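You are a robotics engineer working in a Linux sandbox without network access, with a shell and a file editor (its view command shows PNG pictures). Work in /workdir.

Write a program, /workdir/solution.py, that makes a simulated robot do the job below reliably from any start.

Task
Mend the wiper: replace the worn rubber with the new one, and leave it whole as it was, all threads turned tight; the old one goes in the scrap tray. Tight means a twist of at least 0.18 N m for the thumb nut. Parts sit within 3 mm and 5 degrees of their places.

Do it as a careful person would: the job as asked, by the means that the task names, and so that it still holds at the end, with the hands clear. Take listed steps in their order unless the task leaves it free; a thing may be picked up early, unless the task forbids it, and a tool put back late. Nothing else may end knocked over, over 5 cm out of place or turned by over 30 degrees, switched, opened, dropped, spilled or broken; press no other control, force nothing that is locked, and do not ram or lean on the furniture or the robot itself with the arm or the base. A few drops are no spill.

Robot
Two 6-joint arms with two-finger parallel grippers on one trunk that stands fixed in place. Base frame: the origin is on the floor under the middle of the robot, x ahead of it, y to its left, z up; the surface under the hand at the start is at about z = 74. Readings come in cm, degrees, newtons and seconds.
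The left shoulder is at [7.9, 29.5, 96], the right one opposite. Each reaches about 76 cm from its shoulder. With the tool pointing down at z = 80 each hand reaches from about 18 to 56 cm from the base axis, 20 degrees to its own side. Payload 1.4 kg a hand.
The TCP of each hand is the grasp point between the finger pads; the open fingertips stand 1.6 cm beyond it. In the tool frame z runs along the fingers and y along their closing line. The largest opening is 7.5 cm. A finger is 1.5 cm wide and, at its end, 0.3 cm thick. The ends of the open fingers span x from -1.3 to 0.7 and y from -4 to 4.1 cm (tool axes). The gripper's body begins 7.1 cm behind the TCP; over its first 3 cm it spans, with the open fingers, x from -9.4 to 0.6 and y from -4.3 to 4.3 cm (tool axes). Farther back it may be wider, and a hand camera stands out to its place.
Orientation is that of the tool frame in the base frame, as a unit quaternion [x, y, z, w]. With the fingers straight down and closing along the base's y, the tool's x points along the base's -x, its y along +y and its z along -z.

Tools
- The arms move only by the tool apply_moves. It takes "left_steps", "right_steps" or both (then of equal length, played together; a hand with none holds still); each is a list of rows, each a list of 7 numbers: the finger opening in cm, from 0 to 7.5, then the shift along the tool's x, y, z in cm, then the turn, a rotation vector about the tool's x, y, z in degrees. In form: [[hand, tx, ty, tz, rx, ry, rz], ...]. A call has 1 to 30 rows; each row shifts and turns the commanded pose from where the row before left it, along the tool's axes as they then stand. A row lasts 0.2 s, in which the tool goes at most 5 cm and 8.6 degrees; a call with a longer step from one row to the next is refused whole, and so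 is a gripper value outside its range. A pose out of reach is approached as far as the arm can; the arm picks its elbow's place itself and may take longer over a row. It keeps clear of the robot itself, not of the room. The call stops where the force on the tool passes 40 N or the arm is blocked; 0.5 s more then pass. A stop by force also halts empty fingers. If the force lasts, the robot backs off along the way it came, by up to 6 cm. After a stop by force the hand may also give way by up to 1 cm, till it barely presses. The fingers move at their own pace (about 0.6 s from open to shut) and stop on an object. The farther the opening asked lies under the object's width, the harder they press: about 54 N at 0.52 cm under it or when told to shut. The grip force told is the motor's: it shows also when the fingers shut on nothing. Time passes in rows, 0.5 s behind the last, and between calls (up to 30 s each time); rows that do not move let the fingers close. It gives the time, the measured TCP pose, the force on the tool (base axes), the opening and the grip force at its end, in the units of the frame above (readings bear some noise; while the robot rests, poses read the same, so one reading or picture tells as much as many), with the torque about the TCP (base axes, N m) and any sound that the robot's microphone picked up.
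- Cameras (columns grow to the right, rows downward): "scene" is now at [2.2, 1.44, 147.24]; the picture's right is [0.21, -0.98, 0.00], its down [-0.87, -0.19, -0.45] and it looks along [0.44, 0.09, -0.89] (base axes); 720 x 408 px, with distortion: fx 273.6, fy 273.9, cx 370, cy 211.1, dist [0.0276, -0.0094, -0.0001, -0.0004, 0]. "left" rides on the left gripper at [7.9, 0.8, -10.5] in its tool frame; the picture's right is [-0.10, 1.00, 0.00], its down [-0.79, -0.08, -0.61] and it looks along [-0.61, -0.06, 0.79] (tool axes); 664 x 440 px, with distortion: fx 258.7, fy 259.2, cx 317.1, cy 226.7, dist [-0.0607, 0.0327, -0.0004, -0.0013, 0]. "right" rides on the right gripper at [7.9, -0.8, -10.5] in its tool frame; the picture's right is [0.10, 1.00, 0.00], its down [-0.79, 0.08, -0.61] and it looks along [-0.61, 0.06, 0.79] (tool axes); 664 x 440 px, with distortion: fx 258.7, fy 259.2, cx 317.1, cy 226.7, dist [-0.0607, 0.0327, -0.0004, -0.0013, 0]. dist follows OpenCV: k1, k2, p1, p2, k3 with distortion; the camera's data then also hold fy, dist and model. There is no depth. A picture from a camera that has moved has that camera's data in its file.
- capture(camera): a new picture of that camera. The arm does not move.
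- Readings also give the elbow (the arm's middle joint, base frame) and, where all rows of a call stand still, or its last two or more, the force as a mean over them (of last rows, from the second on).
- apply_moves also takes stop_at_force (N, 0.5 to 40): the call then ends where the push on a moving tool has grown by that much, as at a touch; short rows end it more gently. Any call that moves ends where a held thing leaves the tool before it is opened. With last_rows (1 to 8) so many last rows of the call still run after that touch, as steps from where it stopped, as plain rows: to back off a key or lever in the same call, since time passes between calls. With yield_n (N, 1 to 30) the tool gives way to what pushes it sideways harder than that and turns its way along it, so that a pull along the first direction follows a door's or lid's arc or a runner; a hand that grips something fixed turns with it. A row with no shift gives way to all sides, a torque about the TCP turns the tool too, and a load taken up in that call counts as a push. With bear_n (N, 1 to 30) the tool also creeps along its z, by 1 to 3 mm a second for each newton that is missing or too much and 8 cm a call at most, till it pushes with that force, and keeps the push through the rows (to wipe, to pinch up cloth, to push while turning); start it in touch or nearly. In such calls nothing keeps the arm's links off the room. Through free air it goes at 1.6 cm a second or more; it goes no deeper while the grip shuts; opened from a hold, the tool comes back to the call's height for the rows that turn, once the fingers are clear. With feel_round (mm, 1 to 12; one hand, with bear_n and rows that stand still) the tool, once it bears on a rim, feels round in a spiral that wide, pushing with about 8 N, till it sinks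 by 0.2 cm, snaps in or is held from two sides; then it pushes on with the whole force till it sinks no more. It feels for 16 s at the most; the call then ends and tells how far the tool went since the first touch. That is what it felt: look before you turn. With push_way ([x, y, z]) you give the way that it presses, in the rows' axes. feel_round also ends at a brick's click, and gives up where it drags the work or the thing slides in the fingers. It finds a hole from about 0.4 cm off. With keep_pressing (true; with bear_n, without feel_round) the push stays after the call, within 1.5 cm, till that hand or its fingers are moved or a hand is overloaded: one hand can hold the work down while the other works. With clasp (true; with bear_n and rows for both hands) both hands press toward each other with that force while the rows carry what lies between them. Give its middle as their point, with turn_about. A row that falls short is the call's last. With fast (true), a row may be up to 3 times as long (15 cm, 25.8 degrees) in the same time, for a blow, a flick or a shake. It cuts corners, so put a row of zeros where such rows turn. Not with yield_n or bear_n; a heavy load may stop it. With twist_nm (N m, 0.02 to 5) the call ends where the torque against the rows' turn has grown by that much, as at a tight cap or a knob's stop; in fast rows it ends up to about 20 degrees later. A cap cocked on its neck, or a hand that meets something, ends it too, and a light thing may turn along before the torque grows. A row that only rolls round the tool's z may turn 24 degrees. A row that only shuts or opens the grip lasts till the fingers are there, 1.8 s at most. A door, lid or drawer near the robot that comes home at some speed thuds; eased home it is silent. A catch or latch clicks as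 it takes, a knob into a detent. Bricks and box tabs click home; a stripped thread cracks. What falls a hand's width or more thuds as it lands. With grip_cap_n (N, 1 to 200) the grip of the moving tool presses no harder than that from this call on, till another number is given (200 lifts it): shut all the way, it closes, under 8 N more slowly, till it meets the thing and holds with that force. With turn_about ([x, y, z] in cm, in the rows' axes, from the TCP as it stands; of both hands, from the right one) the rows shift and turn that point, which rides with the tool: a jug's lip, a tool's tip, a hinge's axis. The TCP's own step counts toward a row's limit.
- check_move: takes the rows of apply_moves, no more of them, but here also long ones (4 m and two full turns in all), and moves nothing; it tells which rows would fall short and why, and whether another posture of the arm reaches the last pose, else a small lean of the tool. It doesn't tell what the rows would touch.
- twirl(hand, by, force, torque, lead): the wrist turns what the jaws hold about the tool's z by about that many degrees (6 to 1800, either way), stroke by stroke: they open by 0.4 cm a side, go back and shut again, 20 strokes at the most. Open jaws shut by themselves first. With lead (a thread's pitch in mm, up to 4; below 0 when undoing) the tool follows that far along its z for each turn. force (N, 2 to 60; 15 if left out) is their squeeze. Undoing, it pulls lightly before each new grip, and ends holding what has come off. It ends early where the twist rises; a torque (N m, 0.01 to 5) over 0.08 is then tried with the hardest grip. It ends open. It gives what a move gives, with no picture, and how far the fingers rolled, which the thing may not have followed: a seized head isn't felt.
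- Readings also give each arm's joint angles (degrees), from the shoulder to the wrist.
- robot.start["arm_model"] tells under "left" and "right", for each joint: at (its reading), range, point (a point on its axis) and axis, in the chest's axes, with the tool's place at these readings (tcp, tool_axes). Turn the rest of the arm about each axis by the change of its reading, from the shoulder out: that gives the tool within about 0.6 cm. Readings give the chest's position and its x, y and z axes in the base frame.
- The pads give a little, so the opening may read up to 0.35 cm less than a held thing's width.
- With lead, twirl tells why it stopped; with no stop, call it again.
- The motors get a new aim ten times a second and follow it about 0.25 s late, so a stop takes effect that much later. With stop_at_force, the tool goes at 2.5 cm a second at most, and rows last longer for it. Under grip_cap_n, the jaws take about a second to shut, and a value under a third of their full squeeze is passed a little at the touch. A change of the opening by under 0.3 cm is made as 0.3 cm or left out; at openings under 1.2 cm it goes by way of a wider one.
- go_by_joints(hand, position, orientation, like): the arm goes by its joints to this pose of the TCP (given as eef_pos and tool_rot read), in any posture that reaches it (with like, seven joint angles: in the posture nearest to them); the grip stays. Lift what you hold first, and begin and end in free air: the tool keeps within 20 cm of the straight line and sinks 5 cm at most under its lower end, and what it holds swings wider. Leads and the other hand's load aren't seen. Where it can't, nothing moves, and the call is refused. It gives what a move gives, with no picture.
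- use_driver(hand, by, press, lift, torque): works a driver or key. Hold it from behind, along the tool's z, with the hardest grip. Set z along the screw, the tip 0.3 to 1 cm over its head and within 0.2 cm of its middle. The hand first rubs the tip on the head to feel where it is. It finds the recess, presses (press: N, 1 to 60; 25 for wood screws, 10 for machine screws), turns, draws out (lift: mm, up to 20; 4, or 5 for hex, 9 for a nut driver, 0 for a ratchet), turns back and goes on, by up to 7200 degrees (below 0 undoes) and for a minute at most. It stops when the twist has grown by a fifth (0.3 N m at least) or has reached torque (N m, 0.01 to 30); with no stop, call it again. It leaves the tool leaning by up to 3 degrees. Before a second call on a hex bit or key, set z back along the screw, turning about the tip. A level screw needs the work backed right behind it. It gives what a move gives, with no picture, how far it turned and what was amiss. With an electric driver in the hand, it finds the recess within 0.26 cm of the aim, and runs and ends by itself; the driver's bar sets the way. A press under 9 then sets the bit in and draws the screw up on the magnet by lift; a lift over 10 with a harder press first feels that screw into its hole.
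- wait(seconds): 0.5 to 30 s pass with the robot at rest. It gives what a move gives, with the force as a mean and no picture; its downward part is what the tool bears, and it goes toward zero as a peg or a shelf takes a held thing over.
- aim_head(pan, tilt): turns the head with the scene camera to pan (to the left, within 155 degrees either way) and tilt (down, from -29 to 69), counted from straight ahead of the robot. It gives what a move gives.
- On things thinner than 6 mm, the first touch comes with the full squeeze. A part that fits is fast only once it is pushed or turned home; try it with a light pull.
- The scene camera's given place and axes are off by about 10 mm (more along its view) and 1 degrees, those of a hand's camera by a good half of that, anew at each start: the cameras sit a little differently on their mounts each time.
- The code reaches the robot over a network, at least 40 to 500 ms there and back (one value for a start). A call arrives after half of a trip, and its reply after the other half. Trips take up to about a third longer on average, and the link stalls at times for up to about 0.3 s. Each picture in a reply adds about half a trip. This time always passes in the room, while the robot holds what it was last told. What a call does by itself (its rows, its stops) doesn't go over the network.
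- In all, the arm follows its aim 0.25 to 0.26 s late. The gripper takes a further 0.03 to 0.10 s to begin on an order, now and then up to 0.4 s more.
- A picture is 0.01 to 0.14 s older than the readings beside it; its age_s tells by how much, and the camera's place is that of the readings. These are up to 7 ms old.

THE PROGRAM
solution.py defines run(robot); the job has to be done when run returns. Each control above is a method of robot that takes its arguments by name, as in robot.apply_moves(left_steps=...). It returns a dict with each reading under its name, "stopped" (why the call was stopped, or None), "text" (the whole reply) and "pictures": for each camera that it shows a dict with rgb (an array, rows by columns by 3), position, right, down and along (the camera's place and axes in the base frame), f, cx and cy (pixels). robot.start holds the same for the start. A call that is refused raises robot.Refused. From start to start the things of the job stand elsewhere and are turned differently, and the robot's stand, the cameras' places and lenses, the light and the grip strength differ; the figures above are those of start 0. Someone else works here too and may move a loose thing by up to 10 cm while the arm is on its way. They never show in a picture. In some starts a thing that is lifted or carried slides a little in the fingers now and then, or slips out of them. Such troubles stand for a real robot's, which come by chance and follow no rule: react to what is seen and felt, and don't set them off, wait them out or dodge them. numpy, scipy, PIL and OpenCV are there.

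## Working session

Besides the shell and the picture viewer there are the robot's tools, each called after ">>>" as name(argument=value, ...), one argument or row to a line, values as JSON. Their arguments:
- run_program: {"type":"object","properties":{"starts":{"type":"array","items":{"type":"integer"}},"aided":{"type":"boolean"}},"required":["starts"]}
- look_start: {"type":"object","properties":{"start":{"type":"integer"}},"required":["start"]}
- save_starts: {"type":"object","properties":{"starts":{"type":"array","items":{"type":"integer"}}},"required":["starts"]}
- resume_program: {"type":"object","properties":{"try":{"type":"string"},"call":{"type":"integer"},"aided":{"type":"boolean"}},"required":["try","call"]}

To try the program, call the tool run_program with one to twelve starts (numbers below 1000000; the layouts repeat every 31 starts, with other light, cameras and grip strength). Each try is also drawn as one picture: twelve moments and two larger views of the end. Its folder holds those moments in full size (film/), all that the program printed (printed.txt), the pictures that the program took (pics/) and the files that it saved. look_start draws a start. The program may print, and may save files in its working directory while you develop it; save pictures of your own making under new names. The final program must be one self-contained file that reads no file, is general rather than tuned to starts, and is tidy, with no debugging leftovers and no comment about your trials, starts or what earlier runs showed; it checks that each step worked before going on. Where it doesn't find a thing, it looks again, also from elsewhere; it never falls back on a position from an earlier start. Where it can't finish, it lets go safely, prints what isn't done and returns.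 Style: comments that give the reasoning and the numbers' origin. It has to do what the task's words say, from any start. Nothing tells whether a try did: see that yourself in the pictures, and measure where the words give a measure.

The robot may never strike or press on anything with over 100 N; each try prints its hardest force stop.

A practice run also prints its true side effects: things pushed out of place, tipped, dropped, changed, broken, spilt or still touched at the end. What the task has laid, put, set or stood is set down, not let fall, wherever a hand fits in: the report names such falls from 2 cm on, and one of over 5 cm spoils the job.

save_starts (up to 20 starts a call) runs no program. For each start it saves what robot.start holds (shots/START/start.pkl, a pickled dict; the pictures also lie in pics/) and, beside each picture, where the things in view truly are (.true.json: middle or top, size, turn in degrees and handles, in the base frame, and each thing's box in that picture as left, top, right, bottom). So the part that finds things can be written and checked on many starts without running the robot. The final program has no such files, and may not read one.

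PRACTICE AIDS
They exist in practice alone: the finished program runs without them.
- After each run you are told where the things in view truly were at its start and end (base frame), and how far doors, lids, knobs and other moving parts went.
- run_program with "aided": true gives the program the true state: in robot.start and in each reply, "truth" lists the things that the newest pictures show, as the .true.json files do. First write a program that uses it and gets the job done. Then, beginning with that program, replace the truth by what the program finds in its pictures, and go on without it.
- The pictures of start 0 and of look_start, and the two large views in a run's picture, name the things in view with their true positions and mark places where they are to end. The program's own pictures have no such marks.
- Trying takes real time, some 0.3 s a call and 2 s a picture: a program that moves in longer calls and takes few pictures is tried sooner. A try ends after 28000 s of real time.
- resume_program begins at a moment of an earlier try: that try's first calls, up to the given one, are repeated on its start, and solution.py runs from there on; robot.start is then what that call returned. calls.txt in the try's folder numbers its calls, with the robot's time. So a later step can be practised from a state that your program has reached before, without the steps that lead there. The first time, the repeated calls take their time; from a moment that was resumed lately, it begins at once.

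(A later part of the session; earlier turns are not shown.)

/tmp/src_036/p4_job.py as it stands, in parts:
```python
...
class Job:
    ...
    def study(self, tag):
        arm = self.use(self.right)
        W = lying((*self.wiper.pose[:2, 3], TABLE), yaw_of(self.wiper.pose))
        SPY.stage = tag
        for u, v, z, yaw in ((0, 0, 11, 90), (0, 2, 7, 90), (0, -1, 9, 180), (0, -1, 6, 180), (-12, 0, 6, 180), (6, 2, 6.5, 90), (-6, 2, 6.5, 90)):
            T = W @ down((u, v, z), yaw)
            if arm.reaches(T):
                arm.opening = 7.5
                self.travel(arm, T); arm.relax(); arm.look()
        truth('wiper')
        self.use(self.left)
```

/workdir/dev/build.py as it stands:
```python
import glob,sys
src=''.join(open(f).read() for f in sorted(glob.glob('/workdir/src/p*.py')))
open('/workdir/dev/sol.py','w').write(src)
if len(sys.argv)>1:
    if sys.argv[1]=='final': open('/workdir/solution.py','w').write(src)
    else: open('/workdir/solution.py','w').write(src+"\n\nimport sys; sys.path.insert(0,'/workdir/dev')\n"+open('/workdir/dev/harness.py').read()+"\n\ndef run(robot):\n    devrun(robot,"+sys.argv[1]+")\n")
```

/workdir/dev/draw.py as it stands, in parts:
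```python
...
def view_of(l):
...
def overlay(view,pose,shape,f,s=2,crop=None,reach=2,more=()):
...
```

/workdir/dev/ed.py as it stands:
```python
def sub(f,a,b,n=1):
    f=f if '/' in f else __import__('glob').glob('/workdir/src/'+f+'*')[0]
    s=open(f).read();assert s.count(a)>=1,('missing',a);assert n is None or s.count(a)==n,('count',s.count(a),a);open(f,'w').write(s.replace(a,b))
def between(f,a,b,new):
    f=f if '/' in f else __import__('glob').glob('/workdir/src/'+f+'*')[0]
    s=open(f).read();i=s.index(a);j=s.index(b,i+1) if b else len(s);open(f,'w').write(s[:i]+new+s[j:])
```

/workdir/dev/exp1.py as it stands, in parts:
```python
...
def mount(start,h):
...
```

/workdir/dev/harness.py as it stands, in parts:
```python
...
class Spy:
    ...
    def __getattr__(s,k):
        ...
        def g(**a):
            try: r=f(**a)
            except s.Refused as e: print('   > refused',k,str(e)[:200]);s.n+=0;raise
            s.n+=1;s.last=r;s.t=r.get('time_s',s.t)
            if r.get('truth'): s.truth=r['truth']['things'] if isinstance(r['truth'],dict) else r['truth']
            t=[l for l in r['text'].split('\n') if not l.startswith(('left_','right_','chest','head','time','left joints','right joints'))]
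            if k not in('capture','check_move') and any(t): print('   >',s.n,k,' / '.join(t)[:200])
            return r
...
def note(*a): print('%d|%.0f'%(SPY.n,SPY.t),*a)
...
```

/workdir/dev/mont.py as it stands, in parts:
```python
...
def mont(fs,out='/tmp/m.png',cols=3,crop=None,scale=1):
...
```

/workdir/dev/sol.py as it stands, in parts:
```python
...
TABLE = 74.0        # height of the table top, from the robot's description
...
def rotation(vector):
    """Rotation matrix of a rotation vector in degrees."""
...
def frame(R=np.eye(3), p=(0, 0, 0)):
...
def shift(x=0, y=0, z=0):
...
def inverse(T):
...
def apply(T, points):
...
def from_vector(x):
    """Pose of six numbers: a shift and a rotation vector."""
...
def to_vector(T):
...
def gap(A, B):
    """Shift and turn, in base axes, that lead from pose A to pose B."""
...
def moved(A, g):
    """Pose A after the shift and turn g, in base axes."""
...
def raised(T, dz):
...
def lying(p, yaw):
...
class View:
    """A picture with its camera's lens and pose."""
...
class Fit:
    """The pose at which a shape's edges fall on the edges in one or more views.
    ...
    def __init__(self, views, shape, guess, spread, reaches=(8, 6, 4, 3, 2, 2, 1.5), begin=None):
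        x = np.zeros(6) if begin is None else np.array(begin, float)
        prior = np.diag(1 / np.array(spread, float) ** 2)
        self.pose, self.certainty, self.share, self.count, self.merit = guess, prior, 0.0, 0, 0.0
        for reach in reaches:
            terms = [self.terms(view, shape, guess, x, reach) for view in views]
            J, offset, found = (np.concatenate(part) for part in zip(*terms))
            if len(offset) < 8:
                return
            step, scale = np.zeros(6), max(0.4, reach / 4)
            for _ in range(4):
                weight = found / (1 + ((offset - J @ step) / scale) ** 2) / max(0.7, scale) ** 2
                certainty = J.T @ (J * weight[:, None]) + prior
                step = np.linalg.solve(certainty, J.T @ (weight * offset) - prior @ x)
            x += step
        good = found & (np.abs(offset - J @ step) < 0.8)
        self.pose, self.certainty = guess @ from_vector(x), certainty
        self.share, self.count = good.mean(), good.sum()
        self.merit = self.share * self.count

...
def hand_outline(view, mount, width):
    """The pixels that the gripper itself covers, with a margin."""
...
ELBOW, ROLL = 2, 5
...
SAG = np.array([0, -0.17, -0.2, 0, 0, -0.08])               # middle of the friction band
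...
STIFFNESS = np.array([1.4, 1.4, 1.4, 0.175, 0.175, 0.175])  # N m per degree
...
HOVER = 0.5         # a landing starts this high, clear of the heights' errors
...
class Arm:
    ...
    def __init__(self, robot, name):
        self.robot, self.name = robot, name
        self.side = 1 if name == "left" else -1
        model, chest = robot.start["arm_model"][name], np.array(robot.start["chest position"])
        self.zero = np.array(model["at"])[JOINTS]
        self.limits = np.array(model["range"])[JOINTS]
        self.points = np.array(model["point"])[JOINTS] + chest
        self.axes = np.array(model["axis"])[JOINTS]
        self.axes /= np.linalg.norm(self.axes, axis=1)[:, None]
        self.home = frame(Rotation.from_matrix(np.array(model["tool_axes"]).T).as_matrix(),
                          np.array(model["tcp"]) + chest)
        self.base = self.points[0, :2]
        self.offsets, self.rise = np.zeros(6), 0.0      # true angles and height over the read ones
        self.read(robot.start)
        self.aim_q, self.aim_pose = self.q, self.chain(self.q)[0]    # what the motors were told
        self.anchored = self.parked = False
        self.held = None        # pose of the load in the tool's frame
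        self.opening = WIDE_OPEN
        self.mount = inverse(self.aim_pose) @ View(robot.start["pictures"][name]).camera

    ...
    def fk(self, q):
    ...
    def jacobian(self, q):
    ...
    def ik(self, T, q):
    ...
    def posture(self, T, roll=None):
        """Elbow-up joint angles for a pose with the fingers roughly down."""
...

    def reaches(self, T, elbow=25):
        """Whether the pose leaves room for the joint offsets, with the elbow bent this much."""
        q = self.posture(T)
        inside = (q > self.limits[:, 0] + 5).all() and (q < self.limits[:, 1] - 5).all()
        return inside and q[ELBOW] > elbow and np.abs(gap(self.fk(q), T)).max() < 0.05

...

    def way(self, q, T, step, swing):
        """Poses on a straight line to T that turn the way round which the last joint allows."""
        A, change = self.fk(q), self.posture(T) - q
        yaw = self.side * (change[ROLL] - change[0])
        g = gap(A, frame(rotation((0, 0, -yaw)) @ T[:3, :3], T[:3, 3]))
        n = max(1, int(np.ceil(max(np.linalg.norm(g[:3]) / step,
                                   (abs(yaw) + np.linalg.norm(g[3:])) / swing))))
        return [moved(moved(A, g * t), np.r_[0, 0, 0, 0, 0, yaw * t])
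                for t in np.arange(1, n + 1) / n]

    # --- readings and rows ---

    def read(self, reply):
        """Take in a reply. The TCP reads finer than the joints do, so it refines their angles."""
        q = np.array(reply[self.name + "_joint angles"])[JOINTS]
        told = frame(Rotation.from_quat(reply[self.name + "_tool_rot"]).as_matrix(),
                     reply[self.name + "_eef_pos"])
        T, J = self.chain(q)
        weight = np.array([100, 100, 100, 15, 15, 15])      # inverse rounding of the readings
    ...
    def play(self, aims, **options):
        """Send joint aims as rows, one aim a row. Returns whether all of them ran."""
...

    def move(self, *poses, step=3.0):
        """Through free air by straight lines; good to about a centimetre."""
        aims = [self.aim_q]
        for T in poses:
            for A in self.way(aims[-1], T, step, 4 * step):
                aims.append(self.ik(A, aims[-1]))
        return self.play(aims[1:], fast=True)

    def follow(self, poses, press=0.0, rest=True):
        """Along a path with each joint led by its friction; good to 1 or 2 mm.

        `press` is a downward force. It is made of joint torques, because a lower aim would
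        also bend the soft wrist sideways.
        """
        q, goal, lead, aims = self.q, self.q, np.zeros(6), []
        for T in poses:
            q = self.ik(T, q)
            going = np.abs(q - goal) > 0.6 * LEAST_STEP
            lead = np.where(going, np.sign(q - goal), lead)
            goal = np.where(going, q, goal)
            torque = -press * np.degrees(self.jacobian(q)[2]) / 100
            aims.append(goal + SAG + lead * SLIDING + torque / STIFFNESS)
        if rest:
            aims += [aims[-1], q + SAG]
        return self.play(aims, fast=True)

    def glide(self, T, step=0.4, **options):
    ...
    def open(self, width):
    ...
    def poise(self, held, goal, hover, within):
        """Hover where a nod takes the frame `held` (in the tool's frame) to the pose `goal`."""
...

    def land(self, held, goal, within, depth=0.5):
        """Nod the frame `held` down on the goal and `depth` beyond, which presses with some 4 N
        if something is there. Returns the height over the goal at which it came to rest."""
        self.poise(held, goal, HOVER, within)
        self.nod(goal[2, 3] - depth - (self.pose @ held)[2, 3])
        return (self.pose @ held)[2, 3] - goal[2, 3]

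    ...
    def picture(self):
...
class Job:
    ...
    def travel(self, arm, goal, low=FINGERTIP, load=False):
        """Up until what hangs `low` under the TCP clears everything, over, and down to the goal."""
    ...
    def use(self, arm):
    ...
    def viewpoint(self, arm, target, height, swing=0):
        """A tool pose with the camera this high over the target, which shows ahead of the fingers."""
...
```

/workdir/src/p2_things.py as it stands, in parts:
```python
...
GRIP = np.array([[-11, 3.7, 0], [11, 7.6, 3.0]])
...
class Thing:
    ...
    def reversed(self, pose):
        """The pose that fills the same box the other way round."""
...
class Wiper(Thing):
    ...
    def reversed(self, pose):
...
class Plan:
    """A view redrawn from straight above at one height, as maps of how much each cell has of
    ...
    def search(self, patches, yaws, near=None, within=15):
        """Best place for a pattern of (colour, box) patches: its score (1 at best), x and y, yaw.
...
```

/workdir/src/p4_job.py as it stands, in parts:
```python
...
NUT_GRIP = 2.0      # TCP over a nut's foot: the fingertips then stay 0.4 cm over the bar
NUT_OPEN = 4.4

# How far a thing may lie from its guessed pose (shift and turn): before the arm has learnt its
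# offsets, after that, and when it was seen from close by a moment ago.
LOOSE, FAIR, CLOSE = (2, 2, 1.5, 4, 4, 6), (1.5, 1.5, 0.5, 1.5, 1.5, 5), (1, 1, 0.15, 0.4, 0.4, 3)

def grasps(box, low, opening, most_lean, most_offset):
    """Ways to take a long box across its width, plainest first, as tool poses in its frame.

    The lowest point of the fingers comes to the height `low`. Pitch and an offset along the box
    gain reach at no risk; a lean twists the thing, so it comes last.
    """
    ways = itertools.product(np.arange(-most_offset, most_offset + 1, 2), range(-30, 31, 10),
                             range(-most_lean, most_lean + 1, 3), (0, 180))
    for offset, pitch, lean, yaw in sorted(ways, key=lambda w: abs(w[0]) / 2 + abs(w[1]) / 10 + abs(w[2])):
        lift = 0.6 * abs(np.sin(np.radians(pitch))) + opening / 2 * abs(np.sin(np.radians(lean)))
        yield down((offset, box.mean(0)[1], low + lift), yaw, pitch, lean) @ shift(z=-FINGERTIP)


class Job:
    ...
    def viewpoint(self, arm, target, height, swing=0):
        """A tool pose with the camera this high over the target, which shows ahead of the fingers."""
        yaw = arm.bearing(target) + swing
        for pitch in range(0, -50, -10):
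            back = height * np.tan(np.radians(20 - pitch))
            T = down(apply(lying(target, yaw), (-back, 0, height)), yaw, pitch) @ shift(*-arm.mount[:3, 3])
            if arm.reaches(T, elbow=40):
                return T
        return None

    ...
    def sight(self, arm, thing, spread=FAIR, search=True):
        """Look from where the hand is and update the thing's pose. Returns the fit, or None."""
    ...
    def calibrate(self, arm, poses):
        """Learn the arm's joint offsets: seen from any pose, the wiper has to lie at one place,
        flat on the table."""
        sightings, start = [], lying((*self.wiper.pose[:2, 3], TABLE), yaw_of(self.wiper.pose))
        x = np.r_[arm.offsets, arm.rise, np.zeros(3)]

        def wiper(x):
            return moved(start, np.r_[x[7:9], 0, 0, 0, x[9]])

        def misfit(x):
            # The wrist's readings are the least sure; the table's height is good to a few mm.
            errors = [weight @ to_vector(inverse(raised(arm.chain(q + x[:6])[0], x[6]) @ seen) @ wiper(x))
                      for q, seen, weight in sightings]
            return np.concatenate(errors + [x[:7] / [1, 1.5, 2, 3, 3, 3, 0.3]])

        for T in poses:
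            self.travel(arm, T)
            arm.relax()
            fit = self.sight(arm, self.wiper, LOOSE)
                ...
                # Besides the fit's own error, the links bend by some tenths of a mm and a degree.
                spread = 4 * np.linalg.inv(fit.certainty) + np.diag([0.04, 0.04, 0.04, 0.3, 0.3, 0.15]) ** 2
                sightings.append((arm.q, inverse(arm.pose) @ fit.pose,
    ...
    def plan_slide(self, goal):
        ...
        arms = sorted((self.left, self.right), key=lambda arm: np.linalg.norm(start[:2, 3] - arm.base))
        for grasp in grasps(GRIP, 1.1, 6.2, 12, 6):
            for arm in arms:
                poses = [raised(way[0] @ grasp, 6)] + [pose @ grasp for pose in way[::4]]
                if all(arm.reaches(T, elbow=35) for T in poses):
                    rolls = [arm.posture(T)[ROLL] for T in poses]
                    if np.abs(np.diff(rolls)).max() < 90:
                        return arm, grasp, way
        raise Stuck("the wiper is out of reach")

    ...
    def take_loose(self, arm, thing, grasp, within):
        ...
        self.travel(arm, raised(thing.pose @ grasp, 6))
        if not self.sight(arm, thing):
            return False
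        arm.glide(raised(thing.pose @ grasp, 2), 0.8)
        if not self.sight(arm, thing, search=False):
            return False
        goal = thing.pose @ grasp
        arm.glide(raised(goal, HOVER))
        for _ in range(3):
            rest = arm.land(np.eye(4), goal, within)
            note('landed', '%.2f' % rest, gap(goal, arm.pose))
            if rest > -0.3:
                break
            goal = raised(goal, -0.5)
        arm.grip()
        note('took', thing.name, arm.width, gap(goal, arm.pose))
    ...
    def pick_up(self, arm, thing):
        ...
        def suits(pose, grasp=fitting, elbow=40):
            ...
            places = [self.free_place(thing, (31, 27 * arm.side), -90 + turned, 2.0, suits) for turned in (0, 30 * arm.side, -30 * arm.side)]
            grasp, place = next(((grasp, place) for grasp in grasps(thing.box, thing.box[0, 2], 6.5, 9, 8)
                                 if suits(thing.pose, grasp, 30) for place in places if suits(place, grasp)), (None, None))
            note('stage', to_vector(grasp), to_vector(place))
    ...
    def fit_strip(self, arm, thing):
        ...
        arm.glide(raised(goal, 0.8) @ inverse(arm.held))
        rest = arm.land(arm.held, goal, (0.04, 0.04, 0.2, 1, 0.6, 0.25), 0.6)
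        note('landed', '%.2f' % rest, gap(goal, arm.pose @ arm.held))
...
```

```bash
cd /workdir; cat > dev/a1.py <<'E'
A=job.right;r=job.new;T0=lying((60.9,-21.1,74),-47)@shift(y=1);V=[]
def jmove(q,speed,tag):
    n=int(np.ceil(np.abs(q-A.aim_q).max()/speed/.2));q0=A.aim_q
    A.play([q0+(q-q0)*t for t in np.arange(1,n+1)/n],fast=True);S=[];d=A.q-q
    for k in range(7):
        p=A.picture()
        if k%2==0: S.append(p)
    A.read(robot.wait(seconds=2));S.append(A.picture());V.append((tag,speed,d,A.q-q,A.q,S))
job.use(A);vp=job.viewpoint(A,(60.9,-21.1,75),26);job.travel(A,vp);robot.wait(seconds=2)
q0=A.aim_q;print(q0)
far=q0+[0,12,-25,13,0,0];near=q0+[0,-12,25,-13,0,0]
for sp in(15,30,60):
    jmove(far,sp,'to far');jmove(q0,sp,'from far')
for sp in(30,60):
    jmove(near,sp,'to near');jmove(q0,sp,'from near')
for tag,sp,d,d2,q,S in V:
    print(tag,sp,'q',q.round(0),'read-aim',d[1:4],d2[1:4]);C=[]
    for p in S[::-1]:
        v=View(p,A.fk(q)@A.mount);v.usable&=~hand_outline(v,A.mount,7.5)
        sc,pl,yaw=Plan(v,1.5).search(r.patches,range(-180,180,6));G=lying((*pl,74),yaw)
        f=max((Fit([v],r.shape,shift(z=dz)@g,(3,3,3,8,8,8),(20,14,10,8,6,4,3,2,2,1.5)) for g in(G,r.reversed(G)) for dz in (-2,0,2)),key=lambda f:f.merit)
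        told=View(p).camera;C.append((T0@inverse(f.pose)@v.camera,told,inverse(f.pose)@v.camera))
    # elbow error: one-parameter fit on where the rubber appears, net of what the readings show
    out=[]
    def rub(cam): return (A.fk(q)@A.mount@inverse(cam))
    J=A.jacobian(q)[:,2];P=T0[:3,3];lev=J[:3]+np.radians(np.cross(J[3:],P-A.fk(q)[:3,3]))
    for c,told,rel in C[:0:-1]:
        a=(told@inverse(rel))[:3,3]-(C[0][1]@inverse(C[0][2]))[:3,3];e=-(a@lev)/(lev@lev);out.append('%.1f(%.2f)'%(e,np.linalg.norm(a+e*lev)))
    print('    elbow lag',*out)
E
python3 dev/build.py "first=6,last=5,ckpt='036_start29',after='a1.py'"
```

```text
(no output)
```

>>> resume_program(
  try="036_start29",
  call=344,
  aided=true,
)

```text
start 29: the program ran to its end; ended at 671 s after 103 calls; force stops 0; side effects: none; picture: runs/039_start29/film.png
truly, at the start (base frame, cm): wiper handle middle [52.6, 10.2, 75.8], turned -114.0 degrees; new rubber middle [60.9, -21.1, 75.0], turned -47.0 degrees; clamp bar middle [49.9, 11.4, 76.0], turned -114.0 degrees; thumb nut middle [52.3, 16.9, 77.2], turned -114.0 degrees; thumb nut middle [47.5, 5.9, 77.2], turned -114.0 degrees; worn rubber middle [49.0, 11.8, 75.0], turned -114.0 degrees; scrap top [64.4, 32.4, 74.4], turned -86.0 degrees; spare rubber board middle [64.4, -20.0, 74.3], turned -90.0 degrees; scrap tray middle [64.4, 32.4, 75.1], turned -86.0 degrees
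truly, at the end (base frame, cm): wiper handle middle [33.6, 1.5, 75.8], turned -91.0 degrees; new rubber middle [60.9, -21.1, 75.0], turned -47.0 degrees; clamp bar middle [33.4, 27.8, 74.5], turned -90.0 degrees; thumb nut middle [28.6, 17.0, 74.7], turned 126.0 degrees; thumb nut middle [31.3, -16.7, 74.7], turned 97.0 degrees; worn rubber middle [64.0, 32.6, 74.8], turned 4.0 degrees; scrap top [64.5, 32.4, 74.4], turned -86.0 degrees; spare rubber board middle [64.4, -20.0, 74.3], turned -90.0 degrees; scrap tray middle [64.5, 32.4, 75.1], turned -86.0 degrees
344|0 == end 6
[10.66 30.96 72.59 50.82 89.11  3.55]
to far 15 q [10. 41. 49. 63. 89.  4.] read-aim [-1.69  1.58 -1.33] [-1.47  1.42 -1.01]
    elbow lag -0.2(0.01) 0.0(0.01) -0.0(0.01) -0.0(0.03)
from far 15 q [10. 33. 72. 52. 89.  4.] read-aim [ 1.75 -0.89  1.17] [ 1.67 -0.65  0.71]
    elbow lag 0.0(0.07) -0.0(0.01) -0.0(0.03) 0.0(0.02)
to far 30 q [11. 41. 49. 63. 89.  4.] read-aim [-1.9   2.04 -1.92] [-1.72  1.79 -1.19]
    elbow lag -0.3(0.11) -0.0(0.06) -0.0(0.05) 0.0(0.06)
from far 30 q [11. 33. 72. 51. 89.  4.] read-aim [ 1.83 -0.5   1.38] [ 1.62 -0.32  0.45]
    elbow lag 0.3(0.08) 0.0(0.03) 0.0(0.02) 0.0(0.03)
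to far 60 q [11. 41. 50. 63. 89.  4.] read-aim [-1.99  3.01 -2.51] [-1.95  2.21 -1.13]
    elbow lag -0.0(0.33) -0.0(0.02) 0.0(0.04) 0.0(0.02)
from far 60 q [11. 32. 72. 51. 89.  4.] read-aim [ 1.55 -1.    1.86] [ 1.53 -0.68  0.52]
    elbow lag 0.3(0.21) 0.0(0.07) 0.0(0.10) 0.0(0.02)
to near 30 q [11. 20. 97. 38. 89.  4.] read-aim [ 1.65 -0.63  1.45] [ 1.45 -0.35  0.42]
    elbow lag 0.3(0.04) -0.0(0.08) 0.0(0.02) 0.0(0.03)
from near 30 q [11. 29. 74. 50. 89.  4.] read-aim [-1.91  1.91 -2.04] [-1.76  1.82 -1.01]
    elbow lag -0.4(0.17) -0.0(0.05) -0.0(0.02) -0.0(0.06)
to near 60 q [11. 20. 97. 38. 89.  4.] read-aim [ 1.17 -0.58  1.98] [ 1.14 -0.35  0.43]
    elbow lag 0.4(0.34) -0.0(0.05) -0.0(0.01) 0.0(0.09)
from near 60 q [11. 29. 74. 50. 89.  4.] read-aim [-1.75  1.79 -2.43] [-1.67  1.62 -0.81]
    elbow lag -0.6(0.36) -0.0(0.02) 0.0(0.01) -0.0(0.01)
```

```bash
cd /workdir; python3 - <<'E'
s=open('dev/a1.py').read()
i=s.index('far=q0');j=s.index('for tag,sp,d')
s=s[:i]+'''far=q0+[0,22,-42,22,0,0];mid=q0+[0,17,-33,18,0,0];low=q0+[0,20,-10,-10,0,0]
print(A.fk(far)[:3,3],A.fk(low)[:3,3])
for sp in(20,60):
    jmove(far,sp,'to 30');jmove(q0,sp,'from 30')
jmove(mid,60,'to 40');jmove(q0,60,'from 40')
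jmove(q0+[0,10,-23,13,0,0],120,'to 50');jmove(q0,120,'from 50')
jmove(q0+[0,0,0,0,0,50],60,'roll');jmove(q0,60,'back')
'''+s[j:]
s=s.replace("S=[];d=A.q-q","S=[];d=A.q-q;print(tag,n,'rows, t',robot.t,robot.last['right_force'])")
open('dev/a1.py','w').write(s)
E
python3 dev/build.py "first=6,last=5,ckpt='036_start29',after='a1.py'"
```

```text
(no output)
```

>>> resume_program(
  try="036_start29",
  call=344,
  aided=true,
)

```text
start 29: the program ran to its end; ended at 670 s after 103 calls; force stops 0; side effects: none; picture: runs/040_start29/film.png
truly, at the start (base frame, cm): wiper handle middle [52.6, 10.2, 75.8], turned -114.0 degrees; new rubber middle [60.9, -21.1, 75.0], turned -47.0 degrees; clamp bar middle [49.9, 11.4, 76.0], turned -114.0 degrees; thumb nut middle [52.3, 16.9, 77.2], turned -114.0 degrees; thumb nut middle [47.5, 5.9, 77.2], turned -114.0 degrees; worn rubber middle [49.0, 11.8, 75.0], turned -114.0 degrees; scrap top [64.4, 32.4, 74.4], turned -86.0 degrees; spare rubber board middle [64.4, -20.0, 74.3], turned -90.0 degrees; scrap tray middle [64.4, 32.4, 75.1], turned -86.0 degrees
truly, at the end (base frame, cm): wiper handle middle [33.6, 1.5, 75.8], turned -91.0 degrees; new rubber middle [60.9, -21.1, 75.0], turned -47.0 degrees; clamp bar middle [33.4, 27.8, 74.5], turned -90.0 degrees; thumb nut middle [28.6, 17.0, 74.7], turned 126.0 degrees; thumb nut middle [31.3, -16.7, 74.7], turned 97.0 degrees; worn rubber middle [64.0, 32.6, 74.8], turned 4.0 degrees; scrap top [64.5, 32.4, 74.4], turned -86.0 degrees; spare rubber board middle [64.4, -20.0, 74.3], turned -90.0 degrees; scrap tray middle [64.5, 32.4, 75.1], turned -86.0 degrees
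344|0 == end 6
[10.66 30.96 72.59 50.82 89.11  3.55]
[ 55.48 -20.71  95.8 ] [ 56.68 -20.48  83.63]
to 30 11 rows, t 615.3 [-6.3, -1.1, -0.9]
from 30 11 rows, t 622.4 [4.8, 0.6, 1.7]
to 30 4 rows, t 628.0 [-4.4, 0.4, -2.1]
from 30 4 rows, t 633.6 [4.0, 1.4, 1.1]
to 40 3 rows, t 639.0 [-6.1, -1.4, -2.5]
from 40 3 rows, t 644.4 [4.4, 0.7, 1.1]
to 50 1 rows, t 649.4 [-4.3, -0.2, -0.3]
from 50 1 rows, t 654.4 [4.6, 0.8, -0.6]
roll 5 rows, t 660.2 [3.3, 0.0, 0.8]
back 5 rows, t 666.0 [3.4, 0.7, 1.1]
to 30 20 q [10. 52. 31. 72. 89.  4.] read-aim [-2.39  1.69 -2.31] [-0.94  0.51 -0.34]
    elbow lag 2.3(0.19) 1.9(0.22) 0.2(0.03) -0.0(0.01)
from 30 20 q [11. 33. 71. 52. 89.  4.] read-aim [ 2.47 -2.48  2.17] [ 2.42 -1.79  1.58]
    elbow lag -1.3(0.22) -0.0(0.02) 0.0(0.03) -0.0(0.05)
to 30 60 q [11. 52. 30. 73. 89.  4.] read-aim [-1.55  0.73 -2.7 ] [-0.97 -0.18 -0.18]
    elbow lag 3.3(0.95) 5.8(0.92) 5.1(0.79) 3.5(0.46)
from 30 60 q [11. 33. 72. 52. 89.  4.] read-aim [ 2.2  -1.67  3.27] [ 1.55 -0.99  1.06]
    elbow lag -6.6(0.74) -7.0(0.42) -5.7(0.33) -3.5(0.29)
to 40 60 q [11. 46. 41. 68. 89.  4.] read-aim [-1.94  2.53 -3.19] [-1.69  1.76 -0.86]
    elbow lag 1.6(0.62) 0.6(0.09) 0.0(0.01) 0.0(0.01)
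from 40 60 q [11. 33. 72. 52. 89.  4.] read-aim [ 1.64 -2.4   2.88] [ 1.54 -1.07  0.81]
    elbow lag -2.4(0.44) -0.6(0.11) 0.1(0.01) 0.0(0.00)
to 50 120 q [11. 40. 51. 63. 89.  4.] read-aim [-2.1   1.71 -4.54] [-1.19  1.2  -0.91]
    elbow lag -0.8(0.34) 0.1(0.08) -0.0(0.01) 0.0(0.01)
from 50 120 q [11. 33. 72. 51. 89.  4.] read-aim [ 2.63 -0.9   3.46] [ 1.72 -0.42  0.26]
    elbow lag 0.7(0.29) 0.1(0.05) 0.0(0.06) -0.0(0.09)
roll 60 q [11. 32. 73. 51. 89. 53.] read-aim [1.53 0.05 0.12] [1.47 0.09 0.13]
    elbow lag 0.0(0.15) 0.0(0.02) 0.0(0.02) 0.0(0.01)
back 60 q [11. 32. 73. 51. 89.  5.] read-aim [1.44 0.09 0.16] [1.41 0.08 0.17]
    elbow lag 0.0(0.09) 0.0(0.05) 0.0(0.01) 0.0(0.00)
```

```bash
cd /workdir; python3 - <<'E'
import sys;sys.path.insert(0,'dev')
from ed import *
sub('p3','''    def move(self, *poses, step=3.0):''','''    def ease(self, aims):
        """Play the aims, slowly where the arm is nearly straight: with the elbow under 45 degrees
        the forearm falls behind its reading, by centimetres, if it turns over 10 degrees a second."""
        eased = [self.aim_q]
        for q in aims:
            last = eased[-1]
            most = np.interp(min(q[ELBOW], last[ELBOW]), (38, 55), (2, 14))      # degrees a row
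            n = max(1, int(np.ceil(abs(q[ELBOW] - last[ELBOW]) / most)))
            eased += [last + (q - last) * t for t in np.arange(1, n + 1) / n]
        return self.play(eased[1:], fast=True)

    def move(self, *poses, step=3.0):''')
sub('p3',"        return self.play(aims[1:], fast=True)\n\n    def follow","        return self.ease(aims[1:])\n\n    def follow")
sub('p3',"            aims += [aims[-1], q + SAG]\n        return self.play(aims, fast=True)","            aims += [aims[-1], q + SAG]\n        return self.ease(aims)")
sub('p3','''    def land(self, held, goal, within, depth=0.5):
        """Nod the frame `held` down on the goal and `depth` beyond, which presses with some 4 N
        if something is there. Returns the height over the goal at which it came to rest."""
        self.poise(held, goal, HOVER, within)
''','''    def land(self, held, goal, within, press=4.0):
        """Nod the frame `held` down on the goal and so far beyond that it presses with this force
        if something is there. Returns the height over the goal at which it came to rest."""
        self.poise(held, goal, HOVER, within)
        lever = self.jacobian(self.q)[2, 1]
        depth = press * np.degrees(lever) / 100 / STIFFNESS[1] * lever
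''')
sub('p3',"def reaches(self, T, elbow=25):","def reaches(self, T, elbow=48):")
sub('p1',"/ max(0.7, scale) ** 2\n","/ max(1.4, scale) ** 2\n")
sub('p1',"            for _ in range(4):\n                weight","            for _ in range(4):      # neighbouring points err together, so each counts as 1.4 px off\n                weight")
sub('p4',"spread = 4 * np.linalg.inv(fit.certainty)","spread = np.linalg.inv(fit.certainty)")
sub('p4',"(1.5, 1.5, 0.5, 1.5, 1.5, 5)","(1.5, 1.5, 0.5, 1, 1, 5)")
sub('p4',"if arm.reaches(T, elbow=40):","if arm.reaches(T):")
sub('p4',"range(-30, 31, 10),","range(-30, 21, 10),")
sub('p4','''        for grasp in grasps(GRIP, 1.1, 6.2, 12, 6):
            for arm in arms:
                poses = [raised(way[0] @ grasp, 6)] + [pose @ grasp for pose in way[::4]]
                if all(arm.reaches(T, elbow=35) for T in poses):
                    rolls = [arm.posture(T)[ROLL] for T in poses]
                    if np.abs(np.diff(rolls)).max() < 90:
                        return arm, grasp, way
''','''        for elbow, grasp, arm in itertools.product(ELBOWS, grasps(GRIP, 1.1, 6.2, 12, 6), arms):
            poses = [raised(way[0] @ grasp, 6)] + [pose @ grasp for pose in way[::4]]
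            if all(arm.reaches(T, elbow) for T in poses):
                if np.abs(np.diff([arm.posture(T)[ROLL] for T in poses])).max() < 90:
                    return arm, grasp, way
''')
sub('p4',"NUT_OPEN = 4.4\n","NUT_OPEN = 4.4\nELBOWS = (48, 28)   # the least bend of the elbow: as wished, and if nothing else reaches\n")
sub('p4','''        if not self.sight(arm, thing, search=False):
            return False
        goal = thing.pose @ grasp
        arm.glide(raised(goal, HOVER))
        for _ in range(3):
            rest = arm.land(np.eye(4), goal, within)
            note('landed', '%.2f' % rest, gap(goal, arm.pose))
            if rest > -0.3:
                break
            goal = raised(goal, -0.5)
''','''        if not self.sight(arm, thing):
            return False
        goal = thing.pose @ grasp
        arm.glide(raised(goal, HOVER))
        arm.land(np.eye(4), goal, within)
        note('landed', gap(goal, arm.pose))
''')
sub('p4',"elbow=40):\n            return arm.reaches(pose","elbow=48):\n            return arm.reaches(pose")
sub('p4','''next(((grasp, place) for grasp in grasps(thing.box, thing.box[0, 2], 6.5, 9, 8)
                                 if suits(thing.pose, grasp, 30)''','''next(((grasp, place) for elbow in ELBOWS for grasp in grasps(thing.box, thing.box[0, 2], 6.5, 9, 8)
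                                 if suits(thing.pose, grasp, elbow)''')
sub('p4',"(0.04, 0.04, 0.2, 1, 0.6, 0.25), 0.6)","(0.04, 0.04, 0.2, 1, 0.6, 0.25))")
sub('/workdir/dev/harness.py',"'left joints','right joints'))]","'left joints','right joints','stops so far'))]")
E
grep -n "ELBOWS" src/p4_job.py; cat dev/t_plan.py; python3 dev/build.py "first=6,ckpt='036_start29'"
```

```text
13:ELBOWS = (48, 28)   # the least bend of the elbow: as wished, and if nothing else reaches
278:        for elbow, grasp, arm in itertools.product(ELBOWS, grasps(GRIP, 1.1, 6.2, 12, 6), arms):
473:            grasp, place = next(((grasp, place) for elbow in ELBOWS for grasp in grasps(thing.box, thing.box[0, 2], 6.5, 9, 8)
from sol import *
import pickle,json,sys,time
def tr(n):
    t={}
    for c in('scene','left','right'):
        for x in json.load(open(f'/workdir/shots/{n}/pics/000_{c}.true.json'))['things']: t[x['name']]=x
    return t
def show(P):
    c=P.colours;im=np.zeros(P.seen.shape+(3,));
    for k,col in(('green',(0,255,0)),('red',(255,0,0)),('orange',(255,130,0)),('brass',(255,255,0)),('navy',(40,80,255))): im+=c[k][...,None]*col
    im[~P.seen]=60;return np.clip(im,0,255).astype(np.uint8)[::-1,::-1,::-1]
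if __name__=='__main__':
    ims=[]
    STRIP=np.array([[-11,-3.25,0],[11,-1.1,0]])
    for n in range(40):
        s=pickle.load(open(f'/workdir/shots/{n}/start.pkl','rb'));T=tr(n);P=Plan(View(s['pictures']['scene']),1.5);o=[]
        for name,pat,yaws,off in(('clamp bar',[('orange',STRIP),('navy',BAR)],range(-180,180,6),0),('new rubber',[('green',RUBBER)],range(-90,90,6),-1),('scrap tray',[('red',TRAY)],range(-90,90,6),0)):
            sc,W=P.search(pat,yaws);t=T[name];e=apply(W,[0,off,0])[:2]-t['centre'][:2];dy=wrap(yaw_of(W)-t['yaw']-90*(name=='scrap tray'))
            if name!='clamp bar':dy=wrap(2*dy)/2
            o.append('%.2f %4.1f %3.0f'%(sc,np.hypot(*e),dy))
        print(n,*o,sep=' | ',end='\n' if n%2 else '      ');ims.append(show(P)[:,60:-60])
    cv2.imwrite('/tmp/m.png',np.vstack([np.hstack(ims[i:i+4]) for i in range(0,16,4)]))
```

>>> resume_program(
  try="036_start29",
  call=344,
  aided=true,
)

```text
start 29: the program ran to its end; ended at 610 s after 3 calls; force stops 0; side effects: none; picture: runs/041_start29/film.png
truly, at the start (base frame, cm): wiper handle middle [52.6, 10.2, 75.8], turned -114.0 degrees; new rubber middle [60.9, -21.1, 75.0], turned -47.0 degrees; clamp bar middle [49.9, 11.4, 76.0], turned -114.0 degrees; thumb nut middle [52.3, 16.9, 77.2], turned -114.0 degrees; thumb nut middle [47.5, 5.9, 77.2], turned -114.0 degrees; worn rubber middle [49.0, 11.8, 75.0], turned -114.0 degrees; scrap top [64.4, 32.4, 74.4], turned -86.0 degrees; spare rubber board middle [64.4, -20.0, 74.3], turned -90.0 degrees; scrap tray middle [64.4, 32.4, 75.1], turned -86.0 degrees
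truly, at the end (base frame, cm): wiper handle middle [33.6, 1.5, 75.8], turned -91.0 degrees; new rubber middle [60.9, -21.1, 75.0], turned -47.0 degrees; clamp bar middle [33.4, 27.8, 74.5], turned -90.0 degrees; thumb nut middle [28.6, 17.0, 74.7], turned 126.0 degrees; thumb nut middle [31.3, -16.7, 74.7], turned 97.0 degrees; worn rubber middle [64.0, 32.6, 74.8], turned 4.0 degrees; scrap top [64.5, 32.4, 74.4], turned -86.0 degrees; spare rubber board middle [64.4, -20.0, 74.3], turned -90.0 degrees; wiper leaflet middle [88.5, 7.5, 87.3], turned -90.0 degrees; scrap tray middle [64.5, 32.4, 75.1], turned -86.0 degrees
344|0 == 6 fetch the new rubber
347|610 sight new rubber [  -0.36    0.12   -0.06   -0.84   -0.48 -178.93] 0.96 142
347|610 stage [ -2.28  -1.     2.28 179.32  -0.    15.69] [ 34.  -31.   73.4   0.    0.  -90. ]
347|610 FAILED Stuck('the right arm cannot reach that far') play:715 < ease:757 < move:765 < travel:953 < take_loose:1311 < pick_up:1351 < <lambda>:925
```

```bash
cd /workdir; cat > dev/off.py <<'E'
from draw import *
import sol
class Unpick(pickle.Unpickler):
    def persistent_load(s,i): return None if i=='spy' else getattr(sol,i)
def load(run,k):
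    n,job=Unpick(open('/workdir/runs/%s/ck_%s.pkl'%(run,k),'rb')).load()
    for a in(job.left,job.right):
        if hasattr(a,'table'): a.rise=TABLE-a.table;del a.table
    return job
sol.note=lambda *a:None
sol.truth=lambda *a:None
E
python3 - <<'E'
import sys;sys.path.insert(0,'/workdir/dev')
from off import *
job=load('036_start29',6);A=job.right;print(A.limits.T)
L=pickle.load(open('runs/041_start29/log.pkl','rb'));q=L[0]['q']
P=lying((59,-21.5,74),-47)@shift(y=1)
for P in(P,job.new.reversed(P)):
  T=raised(P@from_vector(np.array([-2.28,-1.,2.28,179.32,0,15.69])),6);print(A.posture(T),A.reaches(T))
  for B in A.way(q,T,3,12):
    q2=A.ik(B,q if 'q2' not in dir() else q2);print('  ',q2)
  del q2
E
```

```text
[[-148.  -88.    2.  -88.    2. -118.]
 [ 173.  118.  175.   88.  178.  118.]]
[  18.34   55.23   60.32   54.6    97.69 -112.83] True
   [10.94 44.88 62.17 48.99 86.02 -4.8 ]
   [ 10.98  49.02  55.66  54.28  83.75 -14.07]
   [ 11.29  53.6   48.25  60.22  82.39 -23.32]
   [ 11.81  58.62  39.9   66.62  81.91 -32.48]
   [ 12.52  64.24  30.25  73.51  82.23 -41.51]
   [ 13.35  73.73  12.57  84.16  83.24 -50.4 ]
   [ 14.27  65.86  30.33  76.25  84.81 -59.16]
   [ 15.22  73.34  16.56  83.93  86.8  -67.83]
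   [ 16.13  75.19  14.21  85.15  89.08 -76.48]
   [ 16.96  67.66  30.96  75.94  91.48 -85.2 ]
   [ 17.65  63.11  41.56  69.16  93.83 -94.1 ]
   [  18.13   59.02   51.21   62.12   95.97 -103.28]
   [  18.34   55.22   60.32   54.6    97.69 -112.83]
[ 1.53 86.83  0.   94.12 81.38 50.22] False
   [10.67 48.12 56.98 52.4  90.95 10.69]
   [ 9.87 56.69 42.81 62.08 91.78 16.86]
   [ 8.84 77.04  4.5  84.05 91.74 22.91]
   [ 7.61 68.88 24.5  76.03 90.91 28.79]
   [ 6.23 80.21  4.5  88.21 89.35 34.45]
   [ 4.74 71.96 24.5  79.57 87.19 39.8 ]
   [ 3.17 83.2   4.5  90.98 84.5  44.91]
   [ 1.55 74.88 24.5  81.48 81.37 49.83]
```

```bash
cd /workdir; python3 - <<'E'
import sys;sys.path.insert(0,'dev')
from ed import *
between('p3','    def way(self, q, T, step, swing):','    # --- readings and rows ---','''    def way(self, q, T, step, swing):
        """Poses from the joint angles q to T that turn the way round which the last joint allows.

        It is the wrist that goes straight, for that keeps the whole way within reach.
        """
        A, change = self.fk(q), self.posture(T) - q
        yaw = self.side * (change[ROLL] - change[0])
        g = gap(A, frame(rotation((0, 0, -yaw)) @ T[:3, :3], T[:3, 3]))
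        n = max(1, int(np.ceil(max(np.linalg.norm(g[:3]) / step,
                                   (abs(yaw) + np.linalg.norm(g[3:])) / swing))))
        poses = []
        for t in np.arange(1, n + 1) / n:
            pose = moved(moved(A, g * t), np.r_[0, 0, 0, 0, 0, yaw * t])
            pose[:2, 3] += self.hand_length * (pose[:2, 2] - (1 - t) * A[:2, 2] - t * T[:2, 2])
            poses.append(pose)
        return poses

''')
sub('p3',"        self.base = self.points[0, :2]\n","        self.base = self.points[0, :2]\n        self.hand_length = np.linalg.norm(self.home[:3, 3] - self.points[3])\n")
sub('/workdir/dev/harness.py',"del a.table\n","del a.table\n        a.hand_length=np.linalg.norm(a.home[:3,3]-a.points[3])\n")
sub('/workdir/dev/off.py',"del a.table\n","del a.table\n        a.hand_length=np.linalg.norm(a.home[:3,3]-a.points[3])\n")
E
python3 dev/build.py "first=6,ckpt='036_start29'"; python3 - <<'E'
import sys;sys.path.insert(0,'/workdir/dev')
from off import *
job=load('036_start29',6);A=job.right;print(apply(inverse(A.home),A.points),A.hand_length)
L=pickle.load(open('runs/041_start29/log.pkl','rb'));q=q2=L[0]['q']
P=lying((59,-21.5,74),-47)@shift(y=1)
T=raised(P@from_vector(np.array([-2.28,-1.,2.28,179.32,0,15.69])),6);print(A.posture(T),A.reaches(T))
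for B in A.way(q,T,3,12):
    q2=A.ik(B,q2);print('  ',q2,B[:3,3])
E
```

```text
[[ 25.66 -19.22   3.88]
 [ 24.   -18.1   -0.2 ]
 [ 17.04 -13.24 -25.21]
 [ -4.32   0.12 -24.02]
 [ -7.74   2.1  -16.62]
 [ -4.4    0.   -13.09]] 24.407224340346442
[  18.34   55.23   60.32   54.6    97.69 -112.83] True
   [12.83 43.42 64.71 47.83 86.61 -3.  ] [ 53.66 -18.94  88.47]
   [ 14.33  45.39  62.14  51.18  84.64 -10.84] [ 52.97 -17.82  87.96]
   [ 15.65  47.12  60.04  54.47  83.34 -19.03] [ 52.26 -17.08  87.44]
   [ 16.79  48.6   58.46  57.53  82.74 -27.54] [ 51.62 -16.71  86.92]
   [ 17.72  49.83  57.43  60.18  82.83 -36.31] [ 51.12 -16.67  86.41]
   [ 18.45  50.82  56.93  62.25  83.6  -45.3 ] [ 50.84 -16.9   85.89]
   [ 18.96  51.6   56.9   63.63  84.98 -54.46] [ 50.84 -17.34  85.38]
   [ 19.27  52.22  57.26  64.21  86.85 -63.78] [ 51.15 -17.91  84.86]
   [ 19.37  52.75  57.88  63.95  89.07 -73.24] [ 51.79 -18.53  84.34]
   [ 19.3   53.23  58.63  62.82  91.47 -82.86] [ 52.77 -19.11  83.83]
   [ 19.08  53.76  59.36  60.84  93.84 -92.66] [ 54.07 -19.57  83.31]
   [  18.75   54.4    59.97   58.06   95.99 -102.66] [ 55.65 -19.84  82.8 ]
   [  18.34   55.23   60.32   54.6    97.69 -112.83] [ 57.45 -19.83  82.28]
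```

>>> resume_program(
  try="036_start29",
  call=344,
  aided=true,
)

```text
start 29: the program ran to its end; ended at 745 s after 93 calls; force stops 0; side effects: sq bar is still touched; picture: runs/042_start29/film.png
truly, at the start (base frame, cm): wiper handle middle [52.6, 10.2, 75.8], turned -114.0 degrees; new rubber middle [60.9, -21.1, 75.0], turned -47.0 degrees; clamp bar middle [49.9, 11.4, 76.0], turned -114.0 degrees; thumb nut middle [52.3, 16.9, 77.2], turned -114.0 degrees; thumb nut middle [47.5, 5.9, 77.2], turned -114.0 degrees; worn rubber middle [49.0, 11.8, 75.0], turned -114.0 degrees; scrap top [64.4, 32.4, 74.4], turned -86.0 degrees; spare rubber board middle [64.4, -20.0, 74.3], turned -90.0 degrees; scrap tray middle [64.4, 32.4, 75.1], turned -86.0 degrees
truly, at the end (base frame, cm): wiper handle middle [33.6, 1.5, 75.8], turned -91.0 degrees; new rubber middle [33.0, -2.5, 76.3], turned -93.0 degrees; clamp bar middle [34.7, -3.2, 78.2], turned -97.0 degrees; thumb nut middle [31.3, -16.7, 74.7], turned 97.0 degrees; worn rubber middle [64.0, 32.6, 74.8], turned 4.0 degrees; scrap top [64.5, 32.4, 74.4], turned -86.0 degrees; spare rubber board middle [64.4, -20.1, 74.3], turned -90.0 degrees
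 0.97 116
377|657 landed [ 0.09 -0.07  0.06 -0.06 -0.09 -0.17]
378|659 took new rubber 4.2 [-0.01 -0.13  0.04 -0.08  0.15 -0.27]
380|661 load new rubber [-0.   -0.01 -0.47  1.88  1.18 -0.53] 0.73 59
   T; wiper [33.6, 1.5, 75.8] y-91 t0; new r [34.9, -30.2, 75.8] y-88 t0
380|661 == 7 fit the new rubber
385|669 load new rubber [ 0.03 -0.01 -0.09  0.66 -1.07  0.24] 0.81 66
386|669 handle [ 0.42 -2.67  0.   -0.01  0.03 -2.32] 0.30 24
   T; wiper [33.6, 1.5, 75.8] y-91 t0; new r [29.5, 0.9, 79.4] y-91 t2
389|673 load new rubber [ 0.02 -0.   -0.02  0.5  -0.32  0.13] 0.77 67
390|673 handle [ 0.8  -1.13 -0.    0.01  0.01 -4.75] 0.30 18
   T; wiper [33.6, 1.5, 75.8] y-91 t0; new r [30.1, -1.4, 78.8] y-93 t2
395|683 landed -0.57 [-0.27 -0.28 -0.57 -1.43  0.63  0.04]
396|683 load new rubber [ 0.01  0.02  0.03  0.5   0.08 -0.07] 0.84 69
   T; wiper [33.6, 1.5, 75.8] y-91 t0; new r [33.5, -2.8, 78.0] y-98 t3
397|686 seated [ 0.03  0.04  0.97 -0.5   0.13 -0.16]
402|692 sight wiper [-0.09  0.84  0.58  0.45 -0.11  2.04] 0.63 84
   T; wiper [33.6, 1.5, 75.8] y-91 t0; new r [33.4, -2.5, 76.4] y-96 t29
402|692 == 8 fetch the bar
405|698 sight clamp bar [ 0.06 -0.17  0.46 -0.04  0.41 -0.46] 0.99 131
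407|701 sight clamp bar [-0.07  0.15  0.22  0.39  0.13 -0.22] 0.57 64
409|704 sight clamp bar [ 0.    0.04  0.    0.04 -0.    0.05] 0.52 54
411|707 sight clamp bar [ 0.01  0.   -0.19 -0.44 -0.13  0.6 ] 1.00 132
413|710 sight clamp bar [-0.04 -0.04  0.17  0.48  0.14 -0.59] 0.57 64
415|713 sight clamp bar [ 0.05  0.11  0.09  0.39 -0.02 -0.11] 0.57 59
418|719 landed [-0.03  0.01 -0.22  0.16  0.38  0.06]
419|721 took clamp bar 2.14 [-0.06 -0.01 -0.22  0.19  0.45  0.01]
421|722 load clamp bar [-0.04 -0.04  0.17  0.13  0.27 -0.01] 0.63 43
   T; wiper [33.6, 1.5, 75.8] y-91 t0; clamp [33.3, 27.8, 75.9] y-90 t0
421|722 == 9 fit the bar
426|730 load clamp bar [ 0.1  -0.01 -0.18  0.17 -1.38  0.2 ] 0.99 66
427|730 handle [ 2.81 -0.62 -0.   -0.   -0.    3.94] 0.17 19
   T; wiper [33.6, 1.5, 75.8] y-91 t0; clamp [28.8, -1.7, 78.6] y-97 t1
430|735 load clamp bar [-0.03  0.01  0.04  0.    0.3  -0.08] 0.72 48
431|735 handle [ 0.03 -0.29  0.    0.   -0.   -3.98] 0.58 29
   T; wiper [33.6, 1.5, 75.8] y-91 t0; clamp [31.8, -2.8, 78.7] y-93 t1
436|745 landed 0.09 [ 0.04 -0.06  0.09  0.34 -0.37 -0.09]
437|745 load clamp bar [ 0.02 -0.01 -0.04  0.03  0.07 -0.11] 0.81 55
   T; wiper [33.6, 1.5, 75.8] y-91 t0; clamp [34.7, -3.2, 78.2] y-97 t1
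437|745 FAILED Stuck('missed') fit_strip:1386 < <lambda>:936
```

```bash
cd /workdir; head -16 runs/042_start29/printed.txt | cut -c1-200; python3 - <<'E'
import sys;sys.path.insert(0,'/workdir/dev')
from off import *
from mont import mont
L=pickle.load(open('runs/042_start29/log.pkl','rb'))
job=load('042_start29',7);w=job.wiper;print(to_vector(w.pose));fs=[]
W=lying((28.45,1.15,74),-91.6)
for l in L:
    if l['n'] in(386,390): fs.append(overlay(view_of(l),W,w.shape,'/tmp/o%d.png'%l['n'],2.5,(150,0,500,330)))
    if l['n'] in(380,): fs.append(overlay(view_of(l),job.right.fk(l['q'])@job.right.held,job.new.shape,'/tmp/o%d.png'%l['n'],2.5,(150,0,500,330)))
    if l['n'] in(409,): fs.append(overlay(view_of(l),load('042_start29',9).bar.pose,job.bar.shape,'/tmp/o%d.png'%l['n'],2.5,(150,0,500,330)))
mont(fs,cols=2)
E
```

```text
344|0 == 6 fetch the new rubber
347|610 sight new rubber [  -0.36    0.11   -0.05   -0.86   -0.52 -178.9 ] 0.97 143
347|610 stage [ -2.28  -1.     2.28 179.32  -0.    15.69] [ 34.  -31.   73.4   0.    0.  -90. ]
349|614 sight new rubber [ 0.28 -0.46  0.21  0.3  -0.55 -0.08] 0.93 107
351|617 sight new rubber [-0.07  0.03  0.09 -0.02 -0.07 -0.01] 0.92 105
357|627 landed [-0.16  0.02 -0.08 -0.17  0.18  0.41]
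358|629 took new rubber 4.2 [-0.13  0.03 -0.06 -0.23  0.08  0.42]
360|630 load new rubber [-0.11 -0.04 -0.47  1.52  2.61 -0.34] 0.78 52
   T; wiper [33.6, 1.5, 75.8] y-91 t0; new r [60.3, -21.4, 75.2] y-46 t1; wiper [88.5, 7.5, 87.3] y-90 t0
364|638 load new rubber [ 0.01  0.   -0.01  0.49  0.68 -0.12] 0.73 49
365|640 put new rubber [-0.31  0.32 -0.28  1.25  0.81  0.36]
370|646 sight new rubber [-0.04  0.07  0.03  0.26  0.43  0.79] 0.71 105
372|650 sight new rubber [ 0.11  0.1  -0.08 -0.3  -0.33  0.06] 0.96 119
374|652 sight new rubber [-0.   -0.04 -0.04 -0.12  0.05  0.12] 0.97 116
377|657 landed [ 0.09 -0.07  0.06 -0.06 -0.09 -0.17]
378|659 took new rubber 4.2 [-0.01 -0.13  0.04 -0.08  0.15 -0.27]
[ 31.39   0.7   73.49   0.25  -0.75 -91.74]
```

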